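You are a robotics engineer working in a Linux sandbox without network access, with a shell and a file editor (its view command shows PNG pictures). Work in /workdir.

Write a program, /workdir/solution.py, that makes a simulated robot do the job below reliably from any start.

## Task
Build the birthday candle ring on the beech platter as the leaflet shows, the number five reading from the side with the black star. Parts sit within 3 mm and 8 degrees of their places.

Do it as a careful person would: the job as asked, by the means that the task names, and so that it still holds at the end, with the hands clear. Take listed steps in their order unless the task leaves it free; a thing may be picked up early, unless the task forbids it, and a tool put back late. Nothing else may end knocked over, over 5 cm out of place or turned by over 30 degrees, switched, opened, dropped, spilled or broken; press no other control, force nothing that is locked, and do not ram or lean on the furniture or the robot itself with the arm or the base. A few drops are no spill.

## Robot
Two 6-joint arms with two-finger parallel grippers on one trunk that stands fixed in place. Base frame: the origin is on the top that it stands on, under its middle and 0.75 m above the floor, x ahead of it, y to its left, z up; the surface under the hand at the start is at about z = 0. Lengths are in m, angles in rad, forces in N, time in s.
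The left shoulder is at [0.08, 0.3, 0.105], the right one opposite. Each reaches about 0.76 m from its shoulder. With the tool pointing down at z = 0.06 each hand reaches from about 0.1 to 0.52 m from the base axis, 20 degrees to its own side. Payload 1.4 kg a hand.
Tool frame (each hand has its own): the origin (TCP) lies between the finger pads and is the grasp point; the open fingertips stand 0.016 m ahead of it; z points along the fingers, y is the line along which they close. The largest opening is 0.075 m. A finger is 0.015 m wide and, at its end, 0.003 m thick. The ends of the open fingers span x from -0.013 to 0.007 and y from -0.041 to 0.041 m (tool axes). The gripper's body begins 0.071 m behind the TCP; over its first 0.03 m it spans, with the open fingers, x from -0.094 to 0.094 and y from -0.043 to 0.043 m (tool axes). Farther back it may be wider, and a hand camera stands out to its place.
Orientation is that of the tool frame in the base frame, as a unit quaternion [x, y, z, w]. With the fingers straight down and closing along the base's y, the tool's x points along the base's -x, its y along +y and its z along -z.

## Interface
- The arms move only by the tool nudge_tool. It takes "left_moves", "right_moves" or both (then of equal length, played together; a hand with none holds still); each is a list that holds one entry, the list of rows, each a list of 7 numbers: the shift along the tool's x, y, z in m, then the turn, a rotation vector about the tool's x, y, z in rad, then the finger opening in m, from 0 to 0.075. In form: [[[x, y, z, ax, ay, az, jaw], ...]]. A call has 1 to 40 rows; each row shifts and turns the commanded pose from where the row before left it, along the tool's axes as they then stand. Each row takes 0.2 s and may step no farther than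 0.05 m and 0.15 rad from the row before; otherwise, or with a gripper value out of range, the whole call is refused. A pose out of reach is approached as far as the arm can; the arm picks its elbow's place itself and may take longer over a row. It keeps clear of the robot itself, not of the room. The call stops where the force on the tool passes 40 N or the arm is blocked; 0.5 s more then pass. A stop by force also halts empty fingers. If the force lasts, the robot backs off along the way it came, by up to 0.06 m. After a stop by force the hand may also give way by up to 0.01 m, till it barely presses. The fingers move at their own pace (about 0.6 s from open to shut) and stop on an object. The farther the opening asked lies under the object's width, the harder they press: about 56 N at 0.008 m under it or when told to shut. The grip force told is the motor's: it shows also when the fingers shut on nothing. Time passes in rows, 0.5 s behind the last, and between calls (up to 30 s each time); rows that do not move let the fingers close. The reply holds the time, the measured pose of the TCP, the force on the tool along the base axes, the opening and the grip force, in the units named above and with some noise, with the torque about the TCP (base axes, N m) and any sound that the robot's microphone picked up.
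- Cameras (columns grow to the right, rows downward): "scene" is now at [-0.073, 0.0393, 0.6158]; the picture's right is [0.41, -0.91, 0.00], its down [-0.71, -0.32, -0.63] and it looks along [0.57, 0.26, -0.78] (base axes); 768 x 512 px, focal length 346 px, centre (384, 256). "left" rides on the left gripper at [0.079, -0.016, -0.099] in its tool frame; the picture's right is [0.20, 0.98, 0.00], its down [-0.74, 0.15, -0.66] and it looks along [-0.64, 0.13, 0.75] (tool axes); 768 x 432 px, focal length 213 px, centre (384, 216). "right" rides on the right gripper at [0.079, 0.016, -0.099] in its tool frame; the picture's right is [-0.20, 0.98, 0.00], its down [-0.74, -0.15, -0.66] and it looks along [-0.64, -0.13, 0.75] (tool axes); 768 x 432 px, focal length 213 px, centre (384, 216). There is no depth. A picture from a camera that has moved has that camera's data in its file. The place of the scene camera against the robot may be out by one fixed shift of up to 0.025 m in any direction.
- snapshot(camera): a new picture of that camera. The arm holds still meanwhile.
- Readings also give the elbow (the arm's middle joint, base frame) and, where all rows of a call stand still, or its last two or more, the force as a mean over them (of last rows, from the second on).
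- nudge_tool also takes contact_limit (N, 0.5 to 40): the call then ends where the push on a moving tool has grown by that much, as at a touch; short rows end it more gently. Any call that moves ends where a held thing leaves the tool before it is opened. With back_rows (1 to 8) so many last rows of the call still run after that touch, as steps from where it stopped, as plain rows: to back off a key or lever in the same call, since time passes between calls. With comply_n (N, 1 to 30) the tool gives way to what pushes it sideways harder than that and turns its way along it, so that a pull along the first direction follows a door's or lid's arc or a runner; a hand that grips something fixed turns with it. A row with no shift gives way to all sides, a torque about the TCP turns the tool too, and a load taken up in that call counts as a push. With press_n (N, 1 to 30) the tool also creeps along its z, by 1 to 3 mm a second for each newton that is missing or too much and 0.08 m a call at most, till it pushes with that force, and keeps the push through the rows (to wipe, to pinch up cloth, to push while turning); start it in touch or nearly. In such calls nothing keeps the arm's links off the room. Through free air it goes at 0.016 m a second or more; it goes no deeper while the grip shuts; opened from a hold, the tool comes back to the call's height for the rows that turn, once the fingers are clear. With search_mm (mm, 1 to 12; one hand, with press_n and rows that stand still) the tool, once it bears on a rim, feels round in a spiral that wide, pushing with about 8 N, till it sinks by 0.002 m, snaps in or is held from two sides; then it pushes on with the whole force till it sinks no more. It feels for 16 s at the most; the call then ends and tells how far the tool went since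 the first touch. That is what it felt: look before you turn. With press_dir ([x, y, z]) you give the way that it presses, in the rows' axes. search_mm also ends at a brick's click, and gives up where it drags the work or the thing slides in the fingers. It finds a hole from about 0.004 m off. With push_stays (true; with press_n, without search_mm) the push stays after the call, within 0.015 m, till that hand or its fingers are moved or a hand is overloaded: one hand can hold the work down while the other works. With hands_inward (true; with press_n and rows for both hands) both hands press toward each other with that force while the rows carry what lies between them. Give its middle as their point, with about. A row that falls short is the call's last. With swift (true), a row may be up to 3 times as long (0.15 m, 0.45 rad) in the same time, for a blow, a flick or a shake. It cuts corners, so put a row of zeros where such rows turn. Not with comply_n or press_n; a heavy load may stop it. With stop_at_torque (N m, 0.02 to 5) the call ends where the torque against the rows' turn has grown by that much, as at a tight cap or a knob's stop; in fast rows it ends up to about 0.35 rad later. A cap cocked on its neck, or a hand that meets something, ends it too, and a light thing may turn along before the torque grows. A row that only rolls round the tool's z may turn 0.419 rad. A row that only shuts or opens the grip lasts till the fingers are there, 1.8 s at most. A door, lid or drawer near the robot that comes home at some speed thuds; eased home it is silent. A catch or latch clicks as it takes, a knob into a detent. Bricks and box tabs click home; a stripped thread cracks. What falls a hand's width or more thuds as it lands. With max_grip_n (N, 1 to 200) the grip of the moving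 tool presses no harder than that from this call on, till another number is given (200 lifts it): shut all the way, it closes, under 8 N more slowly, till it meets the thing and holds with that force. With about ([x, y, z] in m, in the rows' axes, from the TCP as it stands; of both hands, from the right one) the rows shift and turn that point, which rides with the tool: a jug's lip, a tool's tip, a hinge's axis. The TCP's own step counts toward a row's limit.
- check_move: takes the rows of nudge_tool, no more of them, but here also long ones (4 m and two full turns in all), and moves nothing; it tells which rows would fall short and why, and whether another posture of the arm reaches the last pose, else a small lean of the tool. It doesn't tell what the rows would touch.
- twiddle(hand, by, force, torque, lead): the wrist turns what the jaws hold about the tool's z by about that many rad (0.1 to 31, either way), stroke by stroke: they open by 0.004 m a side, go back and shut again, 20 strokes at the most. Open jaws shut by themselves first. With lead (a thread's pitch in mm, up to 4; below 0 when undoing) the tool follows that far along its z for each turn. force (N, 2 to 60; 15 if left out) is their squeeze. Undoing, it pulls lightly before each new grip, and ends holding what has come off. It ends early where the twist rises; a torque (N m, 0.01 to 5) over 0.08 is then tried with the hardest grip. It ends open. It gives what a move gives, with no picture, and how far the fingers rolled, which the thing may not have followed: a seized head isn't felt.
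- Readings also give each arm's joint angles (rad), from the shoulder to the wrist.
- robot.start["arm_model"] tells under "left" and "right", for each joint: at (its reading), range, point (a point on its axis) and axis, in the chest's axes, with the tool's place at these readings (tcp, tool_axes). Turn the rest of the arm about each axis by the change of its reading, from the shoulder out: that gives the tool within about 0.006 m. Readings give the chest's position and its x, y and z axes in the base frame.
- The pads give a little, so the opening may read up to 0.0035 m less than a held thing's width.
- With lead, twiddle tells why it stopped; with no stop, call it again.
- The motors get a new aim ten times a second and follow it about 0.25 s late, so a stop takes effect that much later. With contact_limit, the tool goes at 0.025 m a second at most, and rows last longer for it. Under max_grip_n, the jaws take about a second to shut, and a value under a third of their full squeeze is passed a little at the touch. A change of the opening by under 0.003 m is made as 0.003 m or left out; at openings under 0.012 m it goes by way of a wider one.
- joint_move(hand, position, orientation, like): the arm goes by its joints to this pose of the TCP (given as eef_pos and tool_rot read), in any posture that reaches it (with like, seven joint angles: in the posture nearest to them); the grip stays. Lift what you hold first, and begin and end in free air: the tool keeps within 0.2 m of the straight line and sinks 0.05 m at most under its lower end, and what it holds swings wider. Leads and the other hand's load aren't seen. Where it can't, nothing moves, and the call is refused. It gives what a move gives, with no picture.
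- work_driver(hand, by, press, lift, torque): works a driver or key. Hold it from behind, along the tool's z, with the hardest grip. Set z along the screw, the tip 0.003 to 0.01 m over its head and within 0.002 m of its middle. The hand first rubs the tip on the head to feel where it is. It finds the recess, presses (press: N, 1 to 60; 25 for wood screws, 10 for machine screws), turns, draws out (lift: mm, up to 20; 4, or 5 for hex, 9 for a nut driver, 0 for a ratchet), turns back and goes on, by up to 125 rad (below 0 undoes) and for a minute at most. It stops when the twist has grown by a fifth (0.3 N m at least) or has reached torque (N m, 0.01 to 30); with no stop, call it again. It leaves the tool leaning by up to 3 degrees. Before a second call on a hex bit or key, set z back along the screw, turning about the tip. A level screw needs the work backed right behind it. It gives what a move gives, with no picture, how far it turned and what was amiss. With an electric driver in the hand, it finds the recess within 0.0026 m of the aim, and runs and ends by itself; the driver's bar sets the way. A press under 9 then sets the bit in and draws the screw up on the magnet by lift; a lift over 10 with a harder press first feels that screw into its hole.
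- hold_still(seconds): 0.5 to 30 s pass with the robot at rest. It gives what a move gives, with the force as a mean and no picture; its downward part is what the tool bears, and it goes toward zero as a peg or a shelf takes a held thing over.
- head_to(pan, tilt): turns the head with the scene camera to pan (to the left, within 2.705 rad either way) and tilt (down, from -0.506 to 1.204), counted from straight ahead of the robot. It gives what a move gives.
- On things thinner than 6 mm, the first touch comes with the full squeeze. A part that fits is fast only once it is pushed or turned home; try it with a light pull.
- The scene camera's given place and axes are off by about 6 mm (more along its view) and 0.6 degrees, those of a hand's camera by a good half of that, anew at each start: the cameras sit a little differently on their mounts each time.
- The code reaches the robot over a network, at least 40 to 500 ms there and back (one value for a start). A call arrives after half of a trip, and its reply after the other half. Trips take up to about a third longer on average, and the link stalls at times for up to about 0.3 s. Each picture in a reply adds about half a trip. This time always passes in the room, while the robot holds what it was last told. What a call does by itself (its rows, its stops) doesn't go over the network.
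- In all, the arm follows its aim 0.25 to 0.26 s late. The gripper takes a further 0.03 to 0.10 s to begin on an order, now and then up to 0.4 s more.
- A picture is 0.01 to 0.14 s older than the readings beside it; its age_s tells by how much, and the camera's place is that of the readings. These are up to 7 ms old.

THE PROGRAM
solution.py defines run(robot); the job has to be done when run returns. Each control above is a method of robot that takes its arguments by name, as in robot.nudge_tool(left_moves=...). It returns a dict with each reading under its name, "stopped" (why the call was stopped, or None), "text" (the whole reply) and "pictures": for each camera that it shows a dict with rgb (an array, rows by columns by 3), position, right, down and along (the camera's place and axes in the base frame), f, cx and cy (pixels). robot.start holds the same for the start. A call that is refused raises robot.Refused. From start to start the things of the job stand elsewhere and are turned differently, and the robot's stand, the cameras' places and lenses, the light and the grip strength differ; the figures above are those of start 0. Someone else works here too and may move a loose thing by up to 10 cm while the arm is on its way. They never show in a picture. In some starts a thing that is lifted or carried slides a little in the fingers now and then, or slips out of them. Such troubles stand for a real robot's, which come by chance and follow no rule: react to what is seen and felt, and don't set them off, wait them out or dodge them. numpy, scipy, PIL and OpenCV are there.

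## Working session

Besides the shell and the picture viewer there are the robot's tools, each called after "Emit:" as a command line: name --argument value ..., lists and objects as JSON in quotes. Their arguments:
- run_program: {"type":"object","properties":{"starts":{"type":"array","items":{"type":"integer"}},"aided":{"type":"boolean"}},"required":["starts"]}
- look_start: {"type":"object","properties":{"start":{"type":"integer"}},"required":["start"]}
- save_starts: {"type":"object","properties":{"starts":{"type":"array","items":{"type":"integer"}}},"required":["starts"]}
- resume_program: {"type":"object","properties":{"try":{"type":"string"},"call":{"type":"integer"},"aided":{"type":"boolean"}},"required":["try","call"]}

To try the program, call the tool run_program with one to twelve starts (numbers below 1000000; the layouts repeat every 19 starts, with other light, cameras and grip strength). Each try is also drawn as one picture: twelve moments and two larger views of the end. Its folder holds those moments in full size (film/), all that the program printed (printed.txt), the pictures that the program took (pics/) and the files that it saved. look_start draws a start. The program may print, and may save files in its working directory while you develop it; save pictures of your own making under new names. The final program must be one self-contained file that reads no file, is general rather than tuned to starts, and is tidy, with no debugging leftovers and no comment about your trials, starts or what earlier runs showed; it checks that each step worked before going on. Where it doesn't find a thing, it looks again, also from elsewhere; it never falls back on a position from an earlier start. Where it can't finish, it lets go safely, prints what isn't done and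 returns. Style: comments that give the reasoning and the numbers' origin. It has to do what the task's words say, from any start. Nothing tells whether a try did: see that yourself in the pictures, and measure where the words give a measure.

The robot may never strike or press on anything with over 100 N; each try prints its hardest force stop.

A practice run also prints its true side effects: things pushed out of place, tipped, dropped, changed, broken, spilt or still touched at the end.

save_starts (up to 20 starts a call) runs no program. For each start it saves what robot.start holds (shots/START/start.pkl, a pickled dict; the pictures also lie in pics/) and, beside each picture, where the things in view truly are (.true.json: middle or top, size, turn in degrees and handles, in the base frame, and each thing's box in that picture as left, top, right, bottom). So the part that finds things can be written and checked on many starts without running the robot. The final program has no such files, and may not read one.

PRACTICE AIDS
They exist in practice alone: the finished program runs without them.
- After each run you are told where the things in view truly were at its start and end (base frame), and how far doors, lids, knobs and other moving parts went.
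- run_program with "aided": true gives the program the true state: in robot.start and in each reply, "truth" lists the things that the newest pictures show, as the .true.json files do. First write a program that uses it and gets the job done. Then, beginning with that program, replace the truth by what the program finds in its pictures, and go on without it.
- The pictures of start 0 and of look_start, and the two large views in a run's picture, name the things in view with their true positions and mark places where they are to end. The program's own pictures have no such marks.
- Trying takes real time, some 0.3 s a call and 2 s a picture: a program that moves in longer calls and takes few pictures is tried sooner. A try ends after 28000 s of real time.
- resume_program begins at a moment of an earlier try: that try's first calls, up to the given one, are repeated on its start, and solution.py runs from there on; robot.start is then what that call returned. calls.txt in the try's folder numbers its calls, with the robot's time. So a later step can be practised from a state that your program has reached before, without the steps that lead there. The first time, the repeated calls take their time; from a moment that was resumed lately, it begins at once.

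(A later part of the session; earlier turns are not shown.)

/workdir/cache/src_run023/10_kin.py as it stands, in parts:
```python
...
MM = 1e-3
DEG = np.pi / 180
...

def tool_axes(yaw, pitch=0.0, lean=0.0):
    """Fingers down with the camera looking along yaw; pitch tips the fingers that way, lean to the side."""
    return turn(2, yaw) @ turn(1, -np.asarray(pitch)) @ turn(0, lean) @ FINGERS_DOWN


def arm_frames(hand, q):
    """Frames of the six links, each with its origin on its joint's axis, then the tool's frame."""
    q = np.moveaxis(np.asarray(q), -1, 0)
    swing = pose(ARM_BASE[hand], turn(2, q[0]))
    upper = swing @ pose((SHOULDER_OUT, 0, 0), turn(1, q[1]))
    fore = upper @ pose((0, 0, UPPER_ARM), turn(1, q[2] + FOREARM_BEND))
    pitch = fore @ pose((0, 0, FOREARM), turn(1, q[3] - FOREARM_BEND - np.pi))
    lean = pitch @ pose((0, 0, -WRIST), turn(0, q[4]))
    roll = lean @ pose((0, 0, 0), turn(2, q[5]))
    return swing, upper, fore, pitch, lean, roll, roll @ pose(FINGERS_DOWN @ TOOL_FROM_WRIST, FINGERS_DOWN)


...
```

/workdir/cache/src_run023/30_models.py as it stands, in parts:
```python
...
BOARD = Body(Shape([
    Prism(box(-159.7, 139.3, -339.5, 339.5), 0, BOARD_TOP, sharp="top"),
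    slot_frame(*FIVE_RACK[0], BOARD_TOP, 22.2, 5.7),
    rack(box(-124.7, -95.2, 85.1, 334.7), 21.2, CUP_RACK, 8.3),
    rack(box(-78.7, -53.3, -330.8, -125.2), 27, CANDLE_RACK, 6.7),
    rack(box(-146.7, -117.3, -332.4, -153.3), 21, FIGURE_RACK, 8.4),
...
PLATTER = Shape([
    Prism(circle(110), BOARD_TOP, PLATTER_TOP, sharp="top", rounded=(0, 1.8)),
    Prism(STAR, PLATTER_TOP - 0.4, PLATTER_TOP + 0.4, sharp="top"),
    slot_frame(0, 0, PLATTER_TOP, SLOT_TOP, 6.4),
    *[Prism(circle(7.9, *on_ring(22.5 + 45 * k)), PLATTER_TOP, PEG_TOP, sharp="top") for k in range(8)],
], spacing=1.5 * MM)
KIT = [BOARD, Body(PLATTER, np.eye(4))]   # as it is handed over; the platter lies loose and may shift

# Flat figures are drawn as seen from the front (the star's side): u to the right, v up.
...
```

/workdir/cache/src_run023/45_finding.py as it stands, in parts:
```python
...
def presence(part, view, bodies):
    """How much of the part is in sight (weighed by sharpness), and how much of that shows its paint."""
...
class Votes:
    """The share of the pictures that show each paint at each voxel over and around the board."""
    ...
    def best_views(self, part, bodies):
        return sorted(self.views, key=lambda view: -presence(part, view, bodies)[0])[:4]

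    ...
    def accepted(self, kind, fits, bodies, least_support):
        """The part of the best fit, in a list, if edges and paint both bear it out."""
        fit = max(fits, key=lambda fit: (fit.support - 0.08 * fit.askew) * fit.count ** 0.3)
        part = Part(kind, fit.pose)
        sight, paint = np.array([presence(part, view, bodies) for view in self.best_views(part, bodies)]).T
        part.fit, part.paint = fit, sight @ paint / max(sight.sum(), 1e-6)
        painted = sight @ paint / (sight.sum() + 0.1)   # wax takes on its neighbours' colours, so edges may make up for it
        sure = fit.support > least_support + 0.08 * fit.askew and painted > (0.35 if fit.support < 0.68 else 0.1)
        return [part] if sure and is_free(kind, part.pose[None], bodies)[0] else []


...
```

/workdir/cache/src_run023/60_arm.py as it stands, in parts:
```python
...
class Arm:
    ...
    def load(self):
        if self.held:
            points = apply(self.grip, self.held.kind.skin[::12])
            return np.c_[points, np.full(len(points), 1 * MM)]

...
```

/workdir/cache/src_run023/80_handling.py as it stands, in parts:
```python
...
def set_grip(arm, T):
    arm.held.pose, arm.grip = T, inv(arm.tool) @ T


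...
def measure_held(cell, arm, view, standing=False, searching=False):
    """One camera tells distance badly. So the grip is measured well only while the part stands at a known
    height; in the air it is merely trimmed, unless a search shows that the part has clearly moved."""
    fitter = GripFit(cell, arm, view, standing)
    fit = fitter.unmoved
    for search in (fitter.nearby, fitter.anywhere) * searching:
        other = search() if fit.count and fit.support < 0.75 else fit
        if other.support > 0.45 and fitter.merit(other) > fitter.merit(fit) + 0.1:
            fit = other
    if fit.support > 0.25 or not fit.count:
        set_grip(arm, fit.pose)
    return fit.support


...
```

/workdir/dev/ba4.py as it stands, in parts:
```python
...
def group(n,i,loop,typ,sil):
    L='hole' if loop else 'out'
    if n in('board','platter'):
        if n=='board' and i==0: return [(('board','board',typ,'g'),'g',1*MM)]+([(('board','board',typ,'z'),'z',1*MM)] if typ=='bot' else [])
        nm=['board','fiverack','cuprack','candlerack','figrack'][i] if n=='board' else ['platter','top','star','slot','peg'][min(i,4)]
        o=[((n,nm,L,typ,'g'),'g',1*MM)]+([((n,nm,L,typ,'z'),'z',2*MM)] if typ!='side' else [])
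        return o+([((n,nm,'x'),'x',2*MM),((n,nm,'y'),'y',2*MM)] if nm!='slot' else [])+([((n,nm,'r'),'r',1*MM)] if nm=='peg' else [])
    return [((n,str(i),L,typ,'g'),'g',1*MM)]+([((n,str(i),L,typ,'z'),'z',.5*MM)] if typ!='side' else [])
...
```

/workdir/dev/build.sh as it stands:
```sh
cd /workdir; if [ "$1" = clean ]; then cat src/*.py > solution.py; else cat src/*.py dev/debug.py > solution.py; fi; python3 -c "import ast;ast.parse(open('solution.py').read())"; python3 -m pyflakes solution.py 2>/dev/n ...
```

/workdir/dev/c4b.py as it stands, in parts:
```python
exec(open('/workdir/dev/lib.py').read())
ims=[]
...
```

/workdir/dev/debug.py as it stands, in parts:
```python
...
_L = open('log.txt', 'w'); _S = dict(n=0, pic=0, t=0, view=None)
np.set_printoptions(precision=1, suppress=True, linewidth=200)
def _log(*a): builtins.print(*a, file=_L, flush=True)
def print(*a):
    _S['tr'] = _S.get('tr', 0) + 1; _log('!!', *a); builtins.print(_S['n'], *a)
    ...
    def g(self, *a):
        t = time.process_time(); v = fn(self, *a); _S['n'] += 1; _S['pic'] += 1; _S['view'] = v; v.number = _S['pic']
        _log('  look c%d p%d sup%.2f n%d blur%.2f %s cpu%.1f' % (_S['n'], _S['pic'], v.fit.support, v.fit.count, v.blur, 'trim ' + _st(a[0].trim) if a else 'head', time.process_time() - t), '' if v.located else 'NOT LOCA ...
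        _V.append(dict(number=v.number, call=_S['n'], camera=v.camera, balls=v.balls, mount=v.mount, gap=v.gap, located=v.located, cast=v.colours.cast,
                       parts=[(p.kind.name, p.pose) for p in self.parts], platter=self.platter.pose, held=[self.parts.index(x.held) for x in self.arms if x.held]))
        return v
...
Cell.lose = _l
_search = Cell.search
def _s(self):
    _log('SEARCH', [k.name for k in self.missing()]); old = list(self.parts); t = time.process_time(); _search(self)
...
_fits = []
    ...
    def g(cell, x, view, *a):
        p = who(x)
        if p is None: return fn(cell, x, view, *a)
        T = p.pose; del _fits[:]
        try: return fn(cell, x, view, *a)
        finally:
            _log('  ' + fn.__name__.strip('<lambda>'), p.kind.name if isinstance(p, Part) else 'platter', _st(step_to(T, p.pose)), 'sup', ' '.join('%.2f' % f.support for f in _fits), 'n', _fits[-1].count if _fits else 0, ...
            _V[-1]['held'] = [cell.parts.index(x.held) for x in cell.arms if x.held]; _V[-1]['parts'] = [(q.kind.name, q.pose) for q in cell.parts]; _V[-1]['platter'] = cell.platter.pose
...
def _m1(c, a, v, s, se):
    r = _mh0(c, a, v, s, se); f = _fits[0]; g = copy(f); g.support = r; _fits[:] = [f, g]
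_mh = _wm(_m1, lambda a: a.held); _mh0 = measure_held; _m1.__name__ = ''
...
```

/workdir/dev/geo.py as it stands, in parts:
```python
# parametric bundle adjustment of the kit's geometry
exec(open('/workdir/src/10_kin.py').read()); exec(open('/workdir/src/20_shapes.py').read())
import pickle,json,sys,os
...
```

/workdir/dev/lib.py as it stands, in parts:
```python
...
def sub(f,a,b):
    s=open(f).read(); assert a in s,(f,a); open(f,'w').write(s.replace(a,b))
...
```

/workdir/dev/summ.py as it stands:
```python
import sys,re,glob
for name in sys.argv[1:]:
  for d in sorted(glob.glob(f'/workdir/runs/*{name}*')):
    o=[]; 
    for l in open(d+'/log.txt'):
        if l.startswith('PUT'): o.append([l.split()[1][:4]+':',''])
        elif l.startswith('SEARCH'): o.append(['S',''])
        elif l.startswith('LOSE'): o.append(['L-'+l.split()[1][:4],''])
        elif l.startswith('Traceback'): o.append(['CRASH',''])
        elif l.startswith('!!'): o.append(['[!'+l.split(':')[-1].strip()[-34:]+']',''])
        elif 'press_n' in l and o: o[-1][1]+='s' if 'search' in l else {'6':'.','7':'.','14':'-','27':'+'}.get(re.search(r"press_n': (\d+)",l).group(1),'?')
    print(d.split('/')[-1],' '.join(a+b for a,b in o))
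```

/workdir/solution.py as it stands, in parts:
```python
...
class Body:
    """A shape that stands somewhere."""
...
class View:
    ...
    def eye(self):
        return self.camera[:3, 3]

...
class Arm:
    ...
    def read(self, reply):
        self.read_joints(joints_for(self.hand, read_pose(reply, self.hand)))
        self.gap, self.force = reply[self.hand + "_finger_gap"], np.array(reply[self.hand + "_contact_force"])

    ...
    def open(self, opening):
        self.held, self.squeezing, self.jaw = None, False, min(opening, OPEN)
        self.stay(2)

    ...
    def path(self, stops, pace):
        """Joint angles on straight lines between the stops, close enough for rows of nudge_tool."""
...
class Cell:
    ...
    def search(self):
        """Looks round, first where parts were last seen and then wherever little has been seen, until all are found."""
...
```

```bash
cd /workdir && python3 - <<'E'
import sys; sys.path.insert(0,'dev')
from ed import *
s=open('src/10_kin.py').read()
i=s.index('def tool_axes'); j=s.index('def arm_frames'); ta=s[i:j]
doc='''"""Builds the birthday candle ring on the beech platter, in the order of the leaflet's steps: the four
quarters, the five, the five cups, the three figures and the five candles.

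The holes leave about 0.4 mm of play, while the arms' readings are off by several millimetres and degrees.
So nothing is done by the readings alone. Models of the board and of the parts are fitted to the hand
cameras' pictures; the board tells where the camera is, and the held part is aimed at its hole in one and
the same picture. Each part is looked at before it is taken, in the hand, and after it has been let go.
Whatever is not where it should be is looked for again, and the finished ring is checked from three sides.

Lengths are in metres and angles in radians, except where a comment or the factors MM and DEG say otherwise.
"""

'''
open('src/10_kin.py','w').write(doc+s[:i]+s[j:])
sub('30_models.py',"KIT = [BOARD, Body(PLATTER, np.eye(4))]   # as it is handed over; the platter lies loose and may shift\n","")
sub('45_finding.py',"        part.fit, part.paint = fit, sight @ paint / max(sight.sum(), 1e-6)\n","")
sub('80_handling.py',"        set_grip(arm, fit.pose)\n    return fit.support\n","        set_grip(arm, fit.pose)\n")
sub('dev/lib.py',"np.set_printoptions(",ta.rstrip()+'''
KIT=[BOARD,Body(PLATTER,np.eye(4))]
_acc=Votes.accepted
def _a(self,kind,fits,bodies,least):
    r=_acc(self,kind,fits,bodies,least)
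    for p in r:
        p.fit=[f for f in fits if f.pose is p.pose][0]; s,c=np.array([presence(p,v,bodies) for v in self.best_views(p,bodies)]).T; p.paint=s@c/max(s.sum(),1e-6)
    return r
Votes.accepted=_a
np.set_printoptions(''')
sub('dev/debug.py',"_search = Cell.search\n",'''_acc = Votes.accepted
def _a(self, kind, fits, bodies, least):
    r = _acc(self, kind, fits, bodies, least)
    for p in r:
        p.fit = [f for f in fits if f.pose is p.pose][0]; s, c = np.array([presence(p, v, bodies) for v in self.best_views(p, bodies)]).T; p.paint = s @ c / max(s.sum(), 1e-6)
    return r
Votes.accepted = _a
_search = Cell.search
''')
sub('dev/debug.py',"r = _mh0(c, a, v, s, se); f = _fits[0]; g = copy(f); g.support = r; _fits[:] = [f, g]","_mh0(c, a, v, s, se); _fits[:] = [_fits[0]] + [f for f in _fits if f.pose is a.held.pose]")
E
grep -n "measure_held" dev/*.py | cut -c1-160; sh dev/build.sh; python3 -c "
exec(open('dev/lib.py').read()); print('ok')"; sh dev/build.sh; (cd /tmp && python3 -c "exec(open('/workdir/solution.py').read())")
```

```text
dev/c3.py:6:        t=time.process_time(); sup=measure_held(cell,arm,v,ctx in('take','rim'),ctx in('take','carry')); g=arm.grip
dev/debug.py:75:_mh = _wm(_m1, lambda a: a.held); _mh0 = measure_held; _m1.__name__ = ''
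dev/debug.py:76:def measure_held(cell, arm, view, standing=False, searching=False):
2426 solution.py
ok
2426 solution.py
```

Emit:
run_program --starts '[202,203,204,205,206,207,208,190,197,191]'

```text
start 202: the program ran to its end; ended at 1034 s after 688 calls; force stops 0; side effects: none; picture: runs/024_start202/film.png
truly, at the start (base frame, m): beech platter middle [0.32, 0.371, 0.026], turned -90.0 degrees; red ring quarter middle [0.331, 0.136, 0.02], turned -90.0 degrees; yellow ring quarter middle [0.414, 0.605, 0.02], turned -90.0 degrees; green ring quarter middle [0.334, 0.606, 0.02], turned -90.0 degrees; blue ring quarter middle [0.411, 0.135, 0.02], turned -90.0 degrees; candle cup middle [0.073, 0.575, 0.013], turned 24.0 degrees; birthday candle middle [0.253, 0.231, 0.047], turned -90.0 degrees; candle cup middle [0.09, 0.621, 0.013], turned 57.0 degrees; birthday candle middle [0.253, 0.187, 0.047], turned -90.0 degrees; candle cup middle [0.145, 0.546, 0.013], turned -116.0 degrees; birthday candle middle [0.253, 0.143, 0.047], turned -90.0 degrees; candle cup middle [0.079, 0.452, 0.013], turned -154.0 degrees; birthday candle middle [0.252, 0.099, 0.047], turned -90.0 degrees; candle cup middle [0.18, 0.475, 0.024], turned -157.0 degrees; birthday candle middle [0.252, 0.055, 0.047], turned -90.0 degrees; heart figure middle [0.187, 0.202, 0.034], turned -90.0 degrees
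truly, at the end (base frame, m): beech platter middle [0.32, 0.371, 0.026], turned -90.0 degrees; red ring quarter middle [0.372, 0.422, 0.038], turned -45.0 degrees; yellow ring quarter middle [0.372, 0.319, 0.038], turned -135.0 degrees; green ring quarter middle [0.268, 0.319, 0.038], turned 135.0 degrees; blue ring quarter middle [0.268, 0.423, 0.038], turned 45.0 degrees; candle cup middle [0.396, 0.402, 0.05], turned -38.0 degrees; birthday candle middle [0.243, 0.338, 0.085], turned 0.0 degrees; candle cup middle [0.396, 0.338, 0.05], turned -20.0 degrees; birthday candle middle [0.351, 0.294, 0.085], turned -63.0 degrees; candle cup middle [0.352, 0.446, 0.05], turned 126.0 degrees; birthday candle middle [0.352, 0.446, 0.085], turned -31.0 degrees; candle cup middle [0.243, 0.339, 0.05], turned -21.0 degrees; birthday candle middle [0.396, 0.338, 0.085], turned -46.0 degrees; candle cup middle [0.351, 0.294, 0.05], turned 40.0 degrees; birthday candle middle [0.396, 0.402, 0.085], turned -30.0 degrees; heart figure middle [0.288, 0.448, 0.06], turned 90.0 degrees
42 red quarter: the red quarter isn't where it was
688 the ring is built
worst 1.6 mm candle in the cup at -157.5 degrees; 1.2 deg green quarter
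calls 688 pics 136 time 1033.8 cpu 221

start 203: the program ran to its end; ended at 989 s after 680 calls; force stops 1, the hardest at 40 N; side effects: none; picture: runs/024_start203/film.png
truly, at the start (base frame, m): beech platter middle [0.3, 0.345, 0.026], turned -90.0 degrees; red ring quarter middle [0.313, 0.11, 0.02], turned -90.0 degrees; yellow ring quarter middle [0.393, 0.58, 0.02], turned -90.0 degrees; green ring quarter middle [0.313, 0.58, 0.02], turned -90.0 degrees; blue ring quarter middle [0.403, 0.101, 0.02], turned -107.0 degrees; candle cup middle [0.106, 0.671, 0.012], turned -91.0 degrees; birthday candle middle [0.234, 0.205, 0.047], turned -90.0 degrees; candle cup middle [0.1, 0.515, 0.013], turned 64.0 degrees; birthday candle middle [0.234, 0.161, 0.047], turned -90.0 degrees; candle cup middle [0.171, 0.714, 0.013], turned 132.0 degrees; birthday candle middle [0.234, 0.117, 0.047], turned -90.0 degrees; candle cup middle [0.123, 0.579, 0.013], turned -155.0 degrees; birthday candle middle [0.234, 0.073, 0.047], turned -90.0 degrees; candle cup middle [0.19, 0.447, 0.024], turned -90.0 degrees; birthday candle middle [0.234, 0.029, 0.047], turned -90.0 degrees; heart figure middle [0.168, 0.175, 0.034], turned -90.0 degrees
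truly, at the end (base frame, m): beech platter middle [0.304, 0.34, 0.026], turned -88.0 degrees; red ring quarter middle [0.354, 0.394, 0.038], turned -42.0 degrees; yellow ring quarter middle [0.357, 0.29, 0.038], turned -133.0 degrees; green ring quarter middle [0.254, 0.286, 0.038], turned 137.0 degrees; blue ring quarter middle [0.25, 0.39, 0.038], turned 47.0 degrees; candle cup middle [0.229, 0.305, 0.05], turned 15.0 degrees; birthday candle middle [0.331, 0.418, 0.085], turned -13.0 degrees; candle cup middle [0.332, 0.418, 0.05], turned -28.0 degrees; birthday candle middle [0.337, 0.265, 0.085], turned 18.0 degrees; candle cup middle [0.337, 0.265, 0.05], turned 125.0 degrees; birthday candle middle [0.229, 0.305, 0.085], turned 29.0 degrees; candle cup middle [0.38, 0.311, 0.05], turned 39.0 degrees; birthday candle middle [0.379, 0.375, 0.085], turned 3.0 degrees; candle cup middle [0.379, 0.374, 0.05], turned -177.0 degrees; birthday candle middle [0.38, 0.312, 0.085], turned -72.0 degrees; heart figure middle [0.269, 0.414, 0.06], turned 91.0 degrees
680 the ring is built
worst 1.7 mm candle in the cup at -157.5 degrees; 1.3 deg green quarter
calls 680 pics 138 time 988.9 cpu 202

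start 204: the program ran to its end; ended at 1019 s after 687 calls; force stops 0; side effects: none; picture: runs/024_start204/film.png
truly, at the start (base frame, m): beech platter middle [0.3, 0.445, 0.026], turned -90.0 degrees; red ring quarter middle [0.313, 0.21, 0.02], turned -90.0 degrees; yellow ring quarter middle [0.393, 0.68, 0.02], turned -90.0 degrees; green ring quarter middle [0.313, 0.68, 0.02], turned -90.0 degrees; blue ring quarter middle [0.472, 0.184, 0.017], turned -7.0 degrees; candle cup middle [0.08, 0.68, 0.013], turned -23.0 degrees; birthday candle middle [0.234, 0.305, 0.047], turned -90.0 degrees; candle cup middle [0.07, 0.624, 0.013], turned -157.0 degrees; birthday candle middle [0.234, 0.261, 0.047], turned -90.0 degrees; candle cup middle [0.108, 0.768, 0.012], turned -90.0 degrees; birthday candle middle [0.234, 0.217, 0.047], turned -90.0 degrees; candle cup middle [0.155, 0.625, 0.024], turned -161.0 degrees; birthday candle middle [0.234, 0.173, 0.047], turned -90.0 degrees; candle cup middle [0.122, 0.573, 0.013], turned 121.0 degrees; birthday candle middle [0.234, 0.129, 0.047], turned -90.0 degrees; heart figure middle [0.168, 0.275, 0.034], turned -90.0 degrees
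truly, at the end (base frame, m): beech platter middle [0.301, 0.444, 0.026], turned -90.0 degrees; red ring quarter middle [0.352, 0.496, 0.038], turned -45.0 degrees; yellow ring quarter middle [0.353, 0.392, 0.038], turned -135.0 degrees; green ring quarter middle [0.249, 0.392, 0.038], turned 135.0 degrees; candle cup middle [0.377, 0.476, 0.05], turned -159.0 degrees; birthday candle middle [0.224, 0.411, 0.085], turned -15.0 degrees; candle cup middle [0.224, 0.411, 0.05], turned 21.0 degrees; birthday candle middle [0.332, 0.368, 0.085], turned -15.0 degrees; candle cup middle [0.332, 0.368, 0.05], turned 66.0 degrees; birthday candle middle [0.377, 0.412, 0.085], turned -74.0 degrees; candle cup middle [0.377, 0.412, 0.05], turned 36.0 degrees; birthday candle middle [0.376, 0.476, 0.085], turned 30.0 degrees; tree figure middle [0.269, 0.367, 0.064], turned -90.0 degrees; number five middle [0.301, 0.444, 0.068], turned -90.0 degrees; candle ring board middle [0.29, 0.445, 0.014], turned -90.0 degrees; spinner base middle [0.295, -0.68, 0.033], turned -90.0 degrees
687 the ring is built
worst 1.4 mm candle in the cup at 67.5 degrees; 1.1 deg green quarter
calls 687 pics 139 time 1019.0 cpu 183

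start 205: the program ran to its end; ended at 926 s after 653 calls; force stops 0; side effects: none; picture: runs/024_start205/film.png
truly, at the start (base frame, m): beech platter middle [0.305, 0.451, 0.026], turned -90.0 degrees; red ring quarter middle [0.319, 0.216, 0.02], turned -90.0 degrees; yellow ring quarter middle [0.396, 0.686, 0.02], turned -90.0 degrees; green ring quarter middle [0.316, 0.686, 0.02], turned -90.0 degrees; blue ring quarter middle [0.43, 0.222, 0.02], turned -99.0 degrees; candle cup middle [0.153, 0.686, 0.024], turned 174.0 degrees; birthday candle middle [0.24, 0.31, 0.047], turned -90.0 degrees; candle cup middle [0.119, 0.623, 0.013], turned 5.0 degrees; birthday candle middle [0.241, 0.266, 0.047], turned -90.0 degrees; candle cup middle [0.102, 0.766, 0.013], turned 139.0 degrees; birthday candle middle [0.241, 0.222, 0.047], turned -90.0 degrees; candle cup middle [0.087, 0.711, 0.013], turned -178.0 degrees; birthday candle middle [0.241, 0.178, 0.047], turned -90.0 degrees; candle cup middle [0.148, 0.571, 0.024], turned -107.0 degrees; birthday candle middle [0.241, 0.134, 0.047], turned -90.0 degrees; heart figure middle [0.174, 0.28, 0.034], turned -90.0 degrees
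truly, at the end (base frame, m): beech platter middle [0.305, 0.45, 0.026], turned -90.0 degrees; red ring quarter middle [0.357, 0.503, 0.038], turned -45.0 degrees; yellow ring quarter middle [0.358, 0.399, 0.038], turned -135.0 degrees; green ring quarter middle [0.253, 0.398, 0.038], turned 136.0 degrees; blue ring quarter middle [0.253, 0.502, 0.038], turned 45.0 degrees; candle cup middle [0.337, 0.527, 0.05], turned 96.0 degrees; birthday candle middle [0.229, 0.417, 0.085], turned 46.0 degrees; candle cup middle [0.381, 0.482, 0.05], turned 22.0 degrees; birthday candle middle [0.337, 0.374, 0.085], turned -29.0 degrees; candle cup middle [0.229, 0.417, 0.05], turned 45.0 degrees; birthday candle middle [0.337, 0.527, 0.085], turned 42.0 degrees; candle cup middle [0.337, 0.374, 0.05], turned 27.0 degrees; birthday candle middle [0.381, 0.418, 0.085], turned -31.0 degrees; candle cup middle [0.382, 0.419, 0.05], turned -136.0 degrees; birthday candle middle [0.381, 0.482, 0.085], turned -60.0 degrees; heart figure middle [0.274, 0.526, 0.06], turned 90.0 degrees
451 heart at 112.5 degrees: there is no free way for the left arm
653 the ring is built
worst 1.4 mm candle in the cup at -22.5 degrees; 1.2 deg flower at 157.5 degrees
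calls 653 pics 132 time 926.0 cpu 188

start 206: the program ran to its end; ended at 1148 s after 722 calls; force stops 0; side effects: none; picture: runs/024_start206/film.png
truly, at the start (base frame, m): beech platter middle [0.3, 0.345, 0.026], turned -90.0 degrees; red ring quarter middle [0.304, 0.086, 0.02], turned 88.0 degrees; yellow ring quarter middle [0.393, 0.58, 0.02], turned -90.0 degrees; green ring quarter middle [0.313, 0.58, 0.02], turned -90.0 degrees; blue ring quarter middle [0.393, 0.11, 0.02], turned -90.0 degrees; candle cup middle [0.117, 0.559, 0.012], turned -90.0 degrees; birthday candle middle [0.234, 0.205, 0.047], turned -90.0 degrees; candle cup middle [0.11, 0.628, 0.013], turned 4.0 degrees; birthday candle middle [0.234, 0.161, 0.047], turned -90.0 degrees; candle cup middle [0.146, 0.713, 0.012], turned 179.0 degrees; birthday candle middle [0.234, 0.117, 0.047], turned -90.0 degrees; candle cup middle [0.154, 0.49, 0.024], turned -57.0 degrees; birthday candle middle [0.234, 0.073, 0.047], turned -90.0 degrees; candle cup middle [0.459, 0.33, 0.013], turned -68.0 degrees; birthday candle middle [0.234, 0.029, 0.047], turned -90.0 degrees; heart figure middle [0.168, 0.175, 0.034], turned -90.0 degrees
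truly, at the end (base frame, m): beech platter middle [0.301, 0.345, 0.026], turned -90.0 degrees; red ring quarter middle [0.352, 0.397, 0.038], turned -44.0 degrees; yellow ring quarter middle [0.354, 0.293, 0.038], turned -134.0 degrees; green ring quarter middle [0.249, 0.292, 0.038], turned 136.0 degrees; blue ring quarter middle [0.249, 0.397, 0.038], turned 46.0 degrees; candle cup middle [0.333, 0.268, 0.05], turned 31.0 degrees; birthday candle middle [0.225, 0.312, 0.085], turned -44.0 degrees; candle cup middle [0.378, 0.313, 0.05], turned 19.0 degrees; birthday candle middle [0.333, 0.268, 0.085], turned -29.0 degrees; candle cup middle [0.225, 0.312, 0.05], turned 92.0 degrees; birthday candle middle [0.332, 0.421, 0.085], turned -31.0 degrees; candle cup middle [0.377, 0.378, 0.05], turned -115.0 degrees; birthday candle middle [0.377, 0.313, 0.085], turned 0.0 degrees; candle cup middle [0.332, 0.421, 0.05], turned -112.0 degrees; birthday candle middle [0.378, 0.378, 0.085], turned -60.0 degrees; heart figure middle [0.269, 0.421, 0.06], turned 91.0 degrees
375 cup at -157.5 degrees: things lie otherwise than they seemed
722 the ring is built
worst 1.3 mm candle in the cup at 67.5 degrees; 1.2 deg flower at 157.5 degrees
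calls 722 pics 143 time 1147.7 cpu 195

start 207: the program ran to its end; ended at 1022 s after 680 calls; force stops 0; side effects: none; picture: runs/024_start207/film.png
truly, at the start (base frame, m): beech platter middle [0.311, 0.355, 0.026], turned -90.0 degrees; red ring quarter middle [0.343, 0.156, 0.02], turned -11.0 degrees; yellow ring quarter middle [0.405, 0.589, 0.02], turned -90.0 degrees; green ring quarter middle [0.325, 0.589, 0.02], turned -90.0 degrees; blue ring quarter middle [0.458, 0.064, 0.019], turned -3.0 degrees; candle cup middle [0.168, 0.594, 0.024], turned 94.0 degrees; birthday candle middle [0.244, 0.215, 0.047], turned -90.0 degrees; candle cup middle [0.156, 0.504, 0.024], turned 4.0 degrees; birthday candle middle [0.244, 0.171, 0.047], turned -90.0 degrees; candle cup middle [0.142, 0.648, 0.013], turned -165.0 degrees; birthday candle middle [0.243, 0.127, 0.047], turned -90.0 degrees; candle cup middle [0.078, 0.584, 0.013], turned 105.0 degrees; birthday candle middle [0.243, 0.083, 0.047], turned -90.0 degrees; candle cup middle [0.088, 0.538, 0.013], turned -161.0 degrees; birthday candle middle [0.243, 0.039, 0.047], turned -90.0 degrees; heart figure middle [0.178, 0.185, 0.034], turned -90.0 degrees
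truly, at the end (base frame, m): beech platter middle [0.311, 0.355, 0.026], turned -90.0 degrees; red ring quarter middle [0.363, 0.406, 0.038], turned -45.0 degrees; yellow ring quarter middle [0.362, 0.302, 0.038], turned -136.0 degrees; green ring quarter middle [0.258, 0.303, 0.038], turned 134.0 degrees; blue ring quarter middle [0.259, 0.407, 0.038], turned 45.0 degrees; candle cup middle [0.341, 0.278, 0.05], turned -73.0 degrees; birthday candle middle [0.233, 0.323, 0.085], turned 15.0 degrees; candle cup middle [0.343, 0.43, 0.05], turned -117.0 degrees; birthday candle middle [0.341, 0.278, 0.085], turned -46.0 degrees; candle cup middle [0.233, 0.324, 0.05], turned 45.0 degrees; birthday candle middle [0.343, 0.43, 0.085], turned -2.0 degrees; candle cup middle [0.388, 0.385, 0.05], turned -27.0 degrees; birthday candle middle [0.386, 0.322, 0.085], turned -16.0 degrees; candle cup middle [0.387, 0.322, 0.05], turned 152.0 degrees; birthday candle middle [0.387, 0.386, 0.085], turned 0.0 degrees; tree figure middle [0.278, 0.278, 0.064], turned -91.0 degrees
74 yellow quarter: the yellow quarter isn't where it was
151 green quarter: the green quarter has slipped out
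680 the ring is built
worst 1.6 mm candle in the cup at 67.5 degrees; 1.1 deg green quarter
calls 680 pics 139 time 1022.2 cpu 189

start 208: the program ran to its end; ended at 1146 s after 673 calls; force stops 0; side effects: none; picture: runs/024_start208/film.png
truly, at the start (base frame, m): beech platter middle [0.3, 0.345, 0.026], turned -90.0 degrees; red ring quarter middle [0.313, 0.11, 0.02], turned -90.0 degrees; yellow ring quarter middle [0.393, 0.58, 0.02], turned -90.0 degrees; green ring quarter middle [0.313, 0.58, 0.02], turned -90.0 degrees; blue ring quarter middle [0.393, 0.11, 0.02], turned -90.0 degrees; candle cup middle [0.114, 0.643, 0.013], turned 63.0 degrees; birthday candle middle [0.234, 0.205, 0.047], turned -90.0 degrees; candle cup middle [0.159, 0.588, 0.024], turned 60.0 degrees; birthday candle middle [0.234, 0.161, 0.047], turned -90.0 degrees; candle cup middle [0.107, 0.568, 0.013], turned -174.0 degrees; birthday candle middle [0.234, 0.117, 0.047], turned -90.0 degrees; candle cup middle [0.136, 0.693, 0.013], turned -91.0 degrees; birthday candle middle [0.234, 0.073, 0.047], turned -90.0 degrees; candle cup middle [0.148, 0.472, 0.024], turned -26.0 degrees; birthday candle middle [0.234, 0.029, 0.047], turned -90.0 degrees; heart figure middle [0.168, 0.175, 0.034], turned -90.0 degrees
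truly, at the end (base frame, m): beech platter middle [0.3, 0.345, 0.026], turned -90.0 degrees; red ring quarter middle [0.352, 0.397, 0.038], turned -45.0 degrees; yellow ring quarter middle [0.352, 0.293, 0.038], turned -135.0 degrees; green ring quarter middle [0.248, 0.293, 0.038], turned 135.0 degrees; blue ring quarter middle [0.248, 0.397, 0.038], turned 45.0 degrees; candle cup middle [0.331, 0.268, 0.05], turned -90.0 degrees; birthday candle middle [0.223, 0.314, 0.085], turned 15.0 degrees; candle cup middle [0.376, 0.313, 0.05], turned -24.0 degrees; birthday candle middle [0.331, 0.268, 0.085], turned -31.0 degrees; candle cup middle [0.331, 0.422, 0.05], turned 123.0 degrees; birthday candle middle [0.376, 0.313, 0.085], turned -60.0 degrees; candle cup middle [0.223, 0.314, 0.05], turned 32.0 degrees; birthday candle middle [0.331, 0.422, 0.085], turned -30.0 degrees; candle cup middle [0.377, 0.377, 0.05], turned -114.0 degrees; birthday candle middle [0.376, 0.377, 0.085], turned 0.0 degrees; heart figure middle [0.269, 0.422, 0.06], turned 90.0 degrees
107 blue quarter: the blue quarter isn't where it was
673 the ring is built
worst 1.2 mm candle in the cup at -22.5 degrees; 0.9 deg flower at 157.5 degrees
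calls 673 pics 132 time 1145.5 cpu 185

start 190: the program ran to its end; ended at 1363 s after 762 calls; force stops 0; side effects: none; picture: runs/024_start190/film.png
truly, at the start (base frame, m): beech platter middle [0.313, 0.155, 0.026], turned -89.0 degrees; red ring quarter middle [0.331, -0.079, 0.02], turned -89.0 degrees; yellow ring quarter middle [0.399, 0.392, 0.02], turned -89.0 degrees; green ring quarter middle [0.319, 0.39, 0.02], turned -89.0 degrees; blue ring quarter middle [0.411, -0.077, 0.02], turned -89.0 degrees; candle cup middle [0.195, 0.47, 0.024], turned -89.0 degrees; birthday candle middle [0.25, 0.014, 0.047], turned -89.0 degrees; candle cup middle [0.112, 0.478, 0.013], turned -76.0 degrees; birthday candle middle [0.251, -0.03, 0.047], turned -89.0 degrees; candle cup middle [0.135, 0.274, 0.013], turned 171.0 degrees; birthday candle middle [0.252, -0.074, 0.047], turned -89.0 degrees; birthday candle middle [0.253, -0.118, 0.047], turned -89.0 degrees; birthday candle middle [0.255, -0.162, 0.047], turned -89.0 degrees; heart figure middle [0.185, -0.018, 0.034], turned -89.0 degrees; tree figure middle [0.187, -0.091, 0.038], turned -89.0 degrees; flower figure middle [0.189, -0.164, 0.036], turned -89.0 degrees
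truly, at the end (base frame, m): beech platter middle [0.313, 0.155, 0.026], turned -89.0 degrees; red ring quarter middle [0.363, 0.208, 0.038], turned -44.0 degrees; yellow ring quarter middle [0.366, 0.105, 0.038], turned -133.0 degrees; green ring quarter middle [0.262, 0.102, 0.038], turned 136.0 degrees; blue ring quarter middle [0.26, 0.206, 0.038], turned 46.0 degrees; candle cup middle [0.388, 0.189, 0.05], turned -133.0 degrees; birthday candle middle [0.342, 0.233, 0.085], turned 31.0 degrees; candle cup middle [0.39, 0.126, 0.05], turned 90.0 degrees; birthday candle middle [0.39, 0.126, 0.085], turned -58.0 degrees; candle cup middle [0.346, 0.079, 0.05], turned -167.0 degrees; birthday candle middle [0.388, 0.189, 0.085], turned -73.0 degrees; candle cup middle [0.237, 0.122, 0.05], turned 0.0 degrees; birthday candle middle [0.346, 0.079, 0.085], turned -45.0 degrees; candle cup middle [0.342, 0.232, 0.05], turned -161.0 degrees; birthday candle middle [0.237, 0.123, 0.085], turned -104.0 degrees; heart figure middle [0.28, 0.23, 0.06], turned -89.0 degrees
430 cup at -157.5 degrees: the cup isn't where it was
451 cup at -157.5 degrees: the cup has slipped out
762 the ring is built
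worst 1.5 mm heart at 112.5 degrees; 1.8 deg heart at 112.5 degrees
calls 762 pics 158 time 1363.3 cpu 272

start 197: the program ran to its end; ended at 1904 s after 945 calls; force stops 0; side effects: none; picture: runs/024_start197/film.png
truly, at the start (base frame, m): beech platter middle [0.3, 0.045, 0.026], turned -90.0 degrees; red ring quarter middle [0.321, -0.157, 0.02], turned -106.0 degrees; yellow ring quarter middle [0.393, 0.28, 0.02], turned -90.0 degrees; green ring quarter middle [0.313, 0.28, 0.02], turned -90.0 degrees; blue ring quarter middle [0.429, -0.172, 0.02], turned -89.0 degrees; candle cup middle [0.111, 0.224, 0.012], turned -90.0 degrees; birthday candle middle [0.234, -0.095, 0.047], turned -90.0 degrees; birthday candle middle [0.234, -0.139, 0.047], turned -90.0 degrees; candle cup middle [0.116, 0.162, 0.013], turned -72.0 degrees; birthday candle middle [0.234, -0.183, 0.047], turned -90.0 degrees; candle cup middle [0.144, 0.282, 0.024], turned 141.0 degrees; birthday candle middle [0.234, -0.227, 0.047], turned -90.0 degrees; candle cup middle [0.472, -0.004, 0.012], turned 89.0 degrees; birthday candle middle [0.234, -0.271, 0.047], turned -90.0 degrees; heart figure middle [0.168, -0.125, 0.034], turned -90.0 degrees; tree figure middle [0.168, -0.198, 0.038], turned -90.0 degrees
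truly, at the end (base frame, m): beech platter middle [0.302, 0.043, 0.026], turned -90.0 degrees; red ring quarter middle [0.354, 0.096, 0.038], turned -45.0 degrees; yellow ring quarter middle [0.354, -0.008, 0.038], turned -134.0 degrees; green ring quarter middle [0.25, -0.009, 0.038], turned 136.0 degrees; blue ring quarter middle [0.25, 0.095, 0.038], turned 46.0 degrees; candle cup middle [0.226, 0.01, 0.05], turned 165.0 degrees; birthday candle middle [0.378, 0.076, 0.085], turned -44.0 degrees; candle cup middle [0.335, -0.033, 0.05], turned 43.0 degrees; birthday candle middle [0.378, 0.012, 0.085], turned -45.0 degrees; candle cup middle [0.378, 0.076, 0.05], turned 17.0 degrees; birthday candle middle [0.333, 0.121, 0.085], turned -44.0 degrees; candle cup middle [0.378, 0.012, 0.05], turned -164.0 degrees; birthday candle middle [0.335, -0.033, 0.085], turned -15.0 degrees; candle cup middle [0.333, 0.121, 0.05], turned -165.0 degrees; birthday candle middle [0.226, 0.01, 0.085], turned -14.0 degrees; heart figure middle [0.27, 0.119, 0.06], turned -89.0 degrees
312 cup at 67.5 degrees: the cup isn't where it was
384 cup at -67.5 degrees: the cup can't be put down as it is held
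430 cup at -67.5 degrees: the cup isn't where it was
467 cup at -67.5 degrees: the cup isn't where it was
513 cup at -157.5 degrees: the hands can't get at the cup
945 the ring is built
worst 2.2 mm candle in the cup at -157.5 degrees; 1.9 deg green quarter
calls 945 pics 192 time 1903.3 cpu 888

start 191: the program ran to its end; ended at 1023 s after 689 calls; force stops 0; side effects: none; picture: runs/024_start191/film.png
truly, at the start (base frame, m): beech platter middle [0.3, 0.445, 0.026], turned -90.0 degrees; red ring quarter middle [0.313, 0.21, 0.02], turned -90.0 degrees; yellow ring quarter middle [0.393, 0.68, 0.02], turned -90.0 degrees; green ring quarter middle [0.313, 0.68, 0.02], turned -90.0 degrees; blue ring quarter middle [0.393, 0.21, 0.02], turned -90.0 degrees; candle cup middle [0.127, 0.556, 0.013], turned 124.0 degrees; birthday candle middle [0.234, 0.305, 0.047], turned -90.0 degrees; candle cup middle [0.118, 0.796, 0.013], turned -156.0 degrees; birthday candle middle [0.234, 0.261, 0.047], turned -90.0 degrees; candle cup middle [0.113, 0.72, 0.013], turned -61.0 degrees; birthday candle middle [0.234, 0.217, 0.047], turned -90.0 degrees; candle cup middle [0.105, 0.602, 0.012], turned 91.0 degrees; birthday candle middle [0.234, 0.173, 0.047], turned -90.0 degrees; candle cup middle [0.145, 0.667, 0.024], turned 38.0 degrees; birthday candle middle [0.234, 0.129, 0.047], turned -90.0 degrees; heart figure middle [0.484, 0.168, 0.023], turned -44.0 degrees
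truly, at the end (base frame, m): beech platter middle [0.301, 0.445, 0.026], turned -90.0 degrees; red ring quarter middle [0.353, 0.497, 0.038], turned -44.0 degrees; yellow ring quarter middle [0.352, 0.393, 0.038], turned -135.0 degrees; green ring quarter middle [0.249, 0.393, 0.038], turned 135.0 degrees; blue ring quarter middle [0.248, 0.496, 0.038], turned 45.0 degrees; candle cup middle [0.332, 0.521, 0.05], turned 35.0 degrees; birthday candle middle [0.225, 0.412, 0.085], turned -90.0 degrees; candle cup middle [0.332, 0.368, 0.05], turned -42.0 degrees; birthday candle middle [0.332, 0.367, 0.085], turned 45.0 degrees; candle cup middle [0.377, 0.413, 0.05], turned 159.0 degrees; birthday candle middle [0.332, 0.52, 0.085], turned 15.0 degrees; candle cup middle [0.225, 0.412, 0.05], turned -90.0 degrees; birthday candle middle [0.377, 0.414, 0.085], turned -45.0 degrees; candle cup middle [0.377, 0.477, 0.05], turned 157.0 degrees; birthday candle middle [0.377, 0.477, 0.085], turned 15.0 degrees; heart figure middle [0.268, 0.521, 0.06], turned 90.0 degrees
643 candle in the cup at -157.5 degrees: the candle isn't where it was
689 the ring is built
worst 1.8 mm candle in the cup at 67.5 degrees; 1.7 deg red quarter
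calls 689 pics 138 time 1022.6 cpu 185
```

```bash
cd /workdir; cp -r src cache/src_run024; cp solution.py cache/solution_run024.py; grep -n -i "force on\|40 N\|passed" runs/024_start203/log.txt | cut -c1-220 | head; python3 - <<'E'
import re
L=open('runs/024_start203/log.txt').read().split('\n')
for i,l in enumerate(L):
    m=re.search(r'F\[([^\]]*)\]',l)
    if m and max(abs(float(x)) for x in m.group(1).split())>22: print(i,l[:230])
    if 'measure_carrier platter' in l: 
        m=re.search(r'at \[([^\]]*)\]',l); print(i,'platter',m.group(1),end='; ')
E
```

```text
503:   c358 t512 l rows2  tool[-78.7 -31.   65.3] gap28.1 F[ 0.7  3.1 -0.2] stopped in row 1 (left hand): the force on the tool passed its limit at 40 N (the readings are from after the  
520:  look c372 p75 sup0.40 n2162 blur1.12 trim [-1.5  1.6 -0.6] [0.5 0.1 0.1] cpu2.9 NOT LOCATED
```

```bash
cd /workdir && python3 dev/summ.py 024 | cut -c1-420; python3 - <<'E'
import pickle,numpy as np
V=pickle.load(open('runs/024_start203/views.pkl','rb')); last=np.zeros(3)
for v in V:
    p=v['platter'][:3,3]*1e3
    if np.linalg.norm(p-last)>.7: print(v['number'],v['call'],p.round(1))
    last=p
E
```

```text
024_start190 S red:.- yell:.- blue:.- gree:.- top:. top:. five:...- cup:.- cup:...- cup:.. cup:. top:. L-cup L-cup [!the cup isn't where it was] S L-cup [!the cup has slipped out] S cup:..- flow:..- tree:.- hear:..- cand:..- cand:...- cand:.- cand:.- cand:.- [!!! the ring is built]
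024_start191 S red:.- yell:.- blue:.- gree:.- five:.- cup:...- cup:.- cup:.- cup:.- cup:.... flow:.- tree:.- hear:...- cand:.- cand:..- cand:..- cand:..- L-cand [!the candle isn't where it was] S cand:..- [!!! the ring is built]
024_start197 S red:.- yell:.- blue:.- gree:.- five:.- cup:.- cup:.- L-cup [!the cup isn't where it was] S top:. cup:. top: [!up can't be put down as it is held] top:.. top:. L-cup L-cup [!the cup isn't where it was] S top:. L-cup L-cup [!the cup isn't where it was] S cup:.- L-cup [!the hands can't get at the cup] S top:. top:. cup:... flow:...- tree:.- hear:.- cand:.- cand:.- cand:.- cand:..- cand:..- [!!! the ring i
024_start202 S L-red [!the red quarter isn't where it was] S red:.- yell:.- blue:.- gree:.- five:..- cup:.- cup:.- cup:.- cup:.- cup:..-- flow:.- tree:.- hear:.- cand:.- cand:.- cand:..- cand:..- cand:..- [!!! the ring is built]
024_start203 S red:.- yell:.- blue:.- gree:.- five:..- cup:.- cup:.- cup:.- cup:.- cup:...--.-- flow:.- tree:.- hear:..- cand:...- cand:....- cand:..- cand:..- cand:....- [!!! the ring is built]
024_start204 S red:.- yell:..- blue:..- gree:..- five:..- cup:.- cup:.- cup:.- cup:.- cup:.... flow:.- tree:.- top:. hear:.- cand:.- cand:..- cand:..- cand:..- cand:..- [!!! the ring is built]
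024_start205 S red:.- yell:.- blue:.- gree:.- five:.- cup:.- cup:.- cup:.- cup:..- cup:.- flow:.- tree:.- top:. [!re is no free way for the left arm] hear:.- cand:.- cand:.- cand:.- cand:..- cand:..- [!!! the ring is built]
024_start206 S red:.- yell:.- blue:.- gree:.- five:..- cup:.- cup:.- cup:.- cup:.... top:. [!ngs lie otherwise than they seemed] cup:. flow:..- tree:..- hear:.- cand:..- cand:..- cand:..- cand:....- cand:..- [!!! the ring is built]
024_start207 S red:.- L-yell [! yellow quarter isn't where it was] S yell:.- blue:.- L-gree [!the green quarter has slipped out] S gree:.- five:..- cup:.- cup:.- cup:.- cup:.- cup:..- flow:.- tree:..- hear:.- cand:...- cand:.- cand:..- cand:..- cand:..- [!!! the ring is built]
024_start208 S red:.- yell:.- L-blue [!he blue quarter isn't where it was] S blue:.- gree:.- five:..- cup:.- cup:...- cup:.- cup:.- cup:..- flow:..- tree:..- hear:.- cand:..- cand:..- cand:..- cand:..- cand:..- [!!! the ring is built]
75 372 [ 1.6 -2.6  0. ]
```

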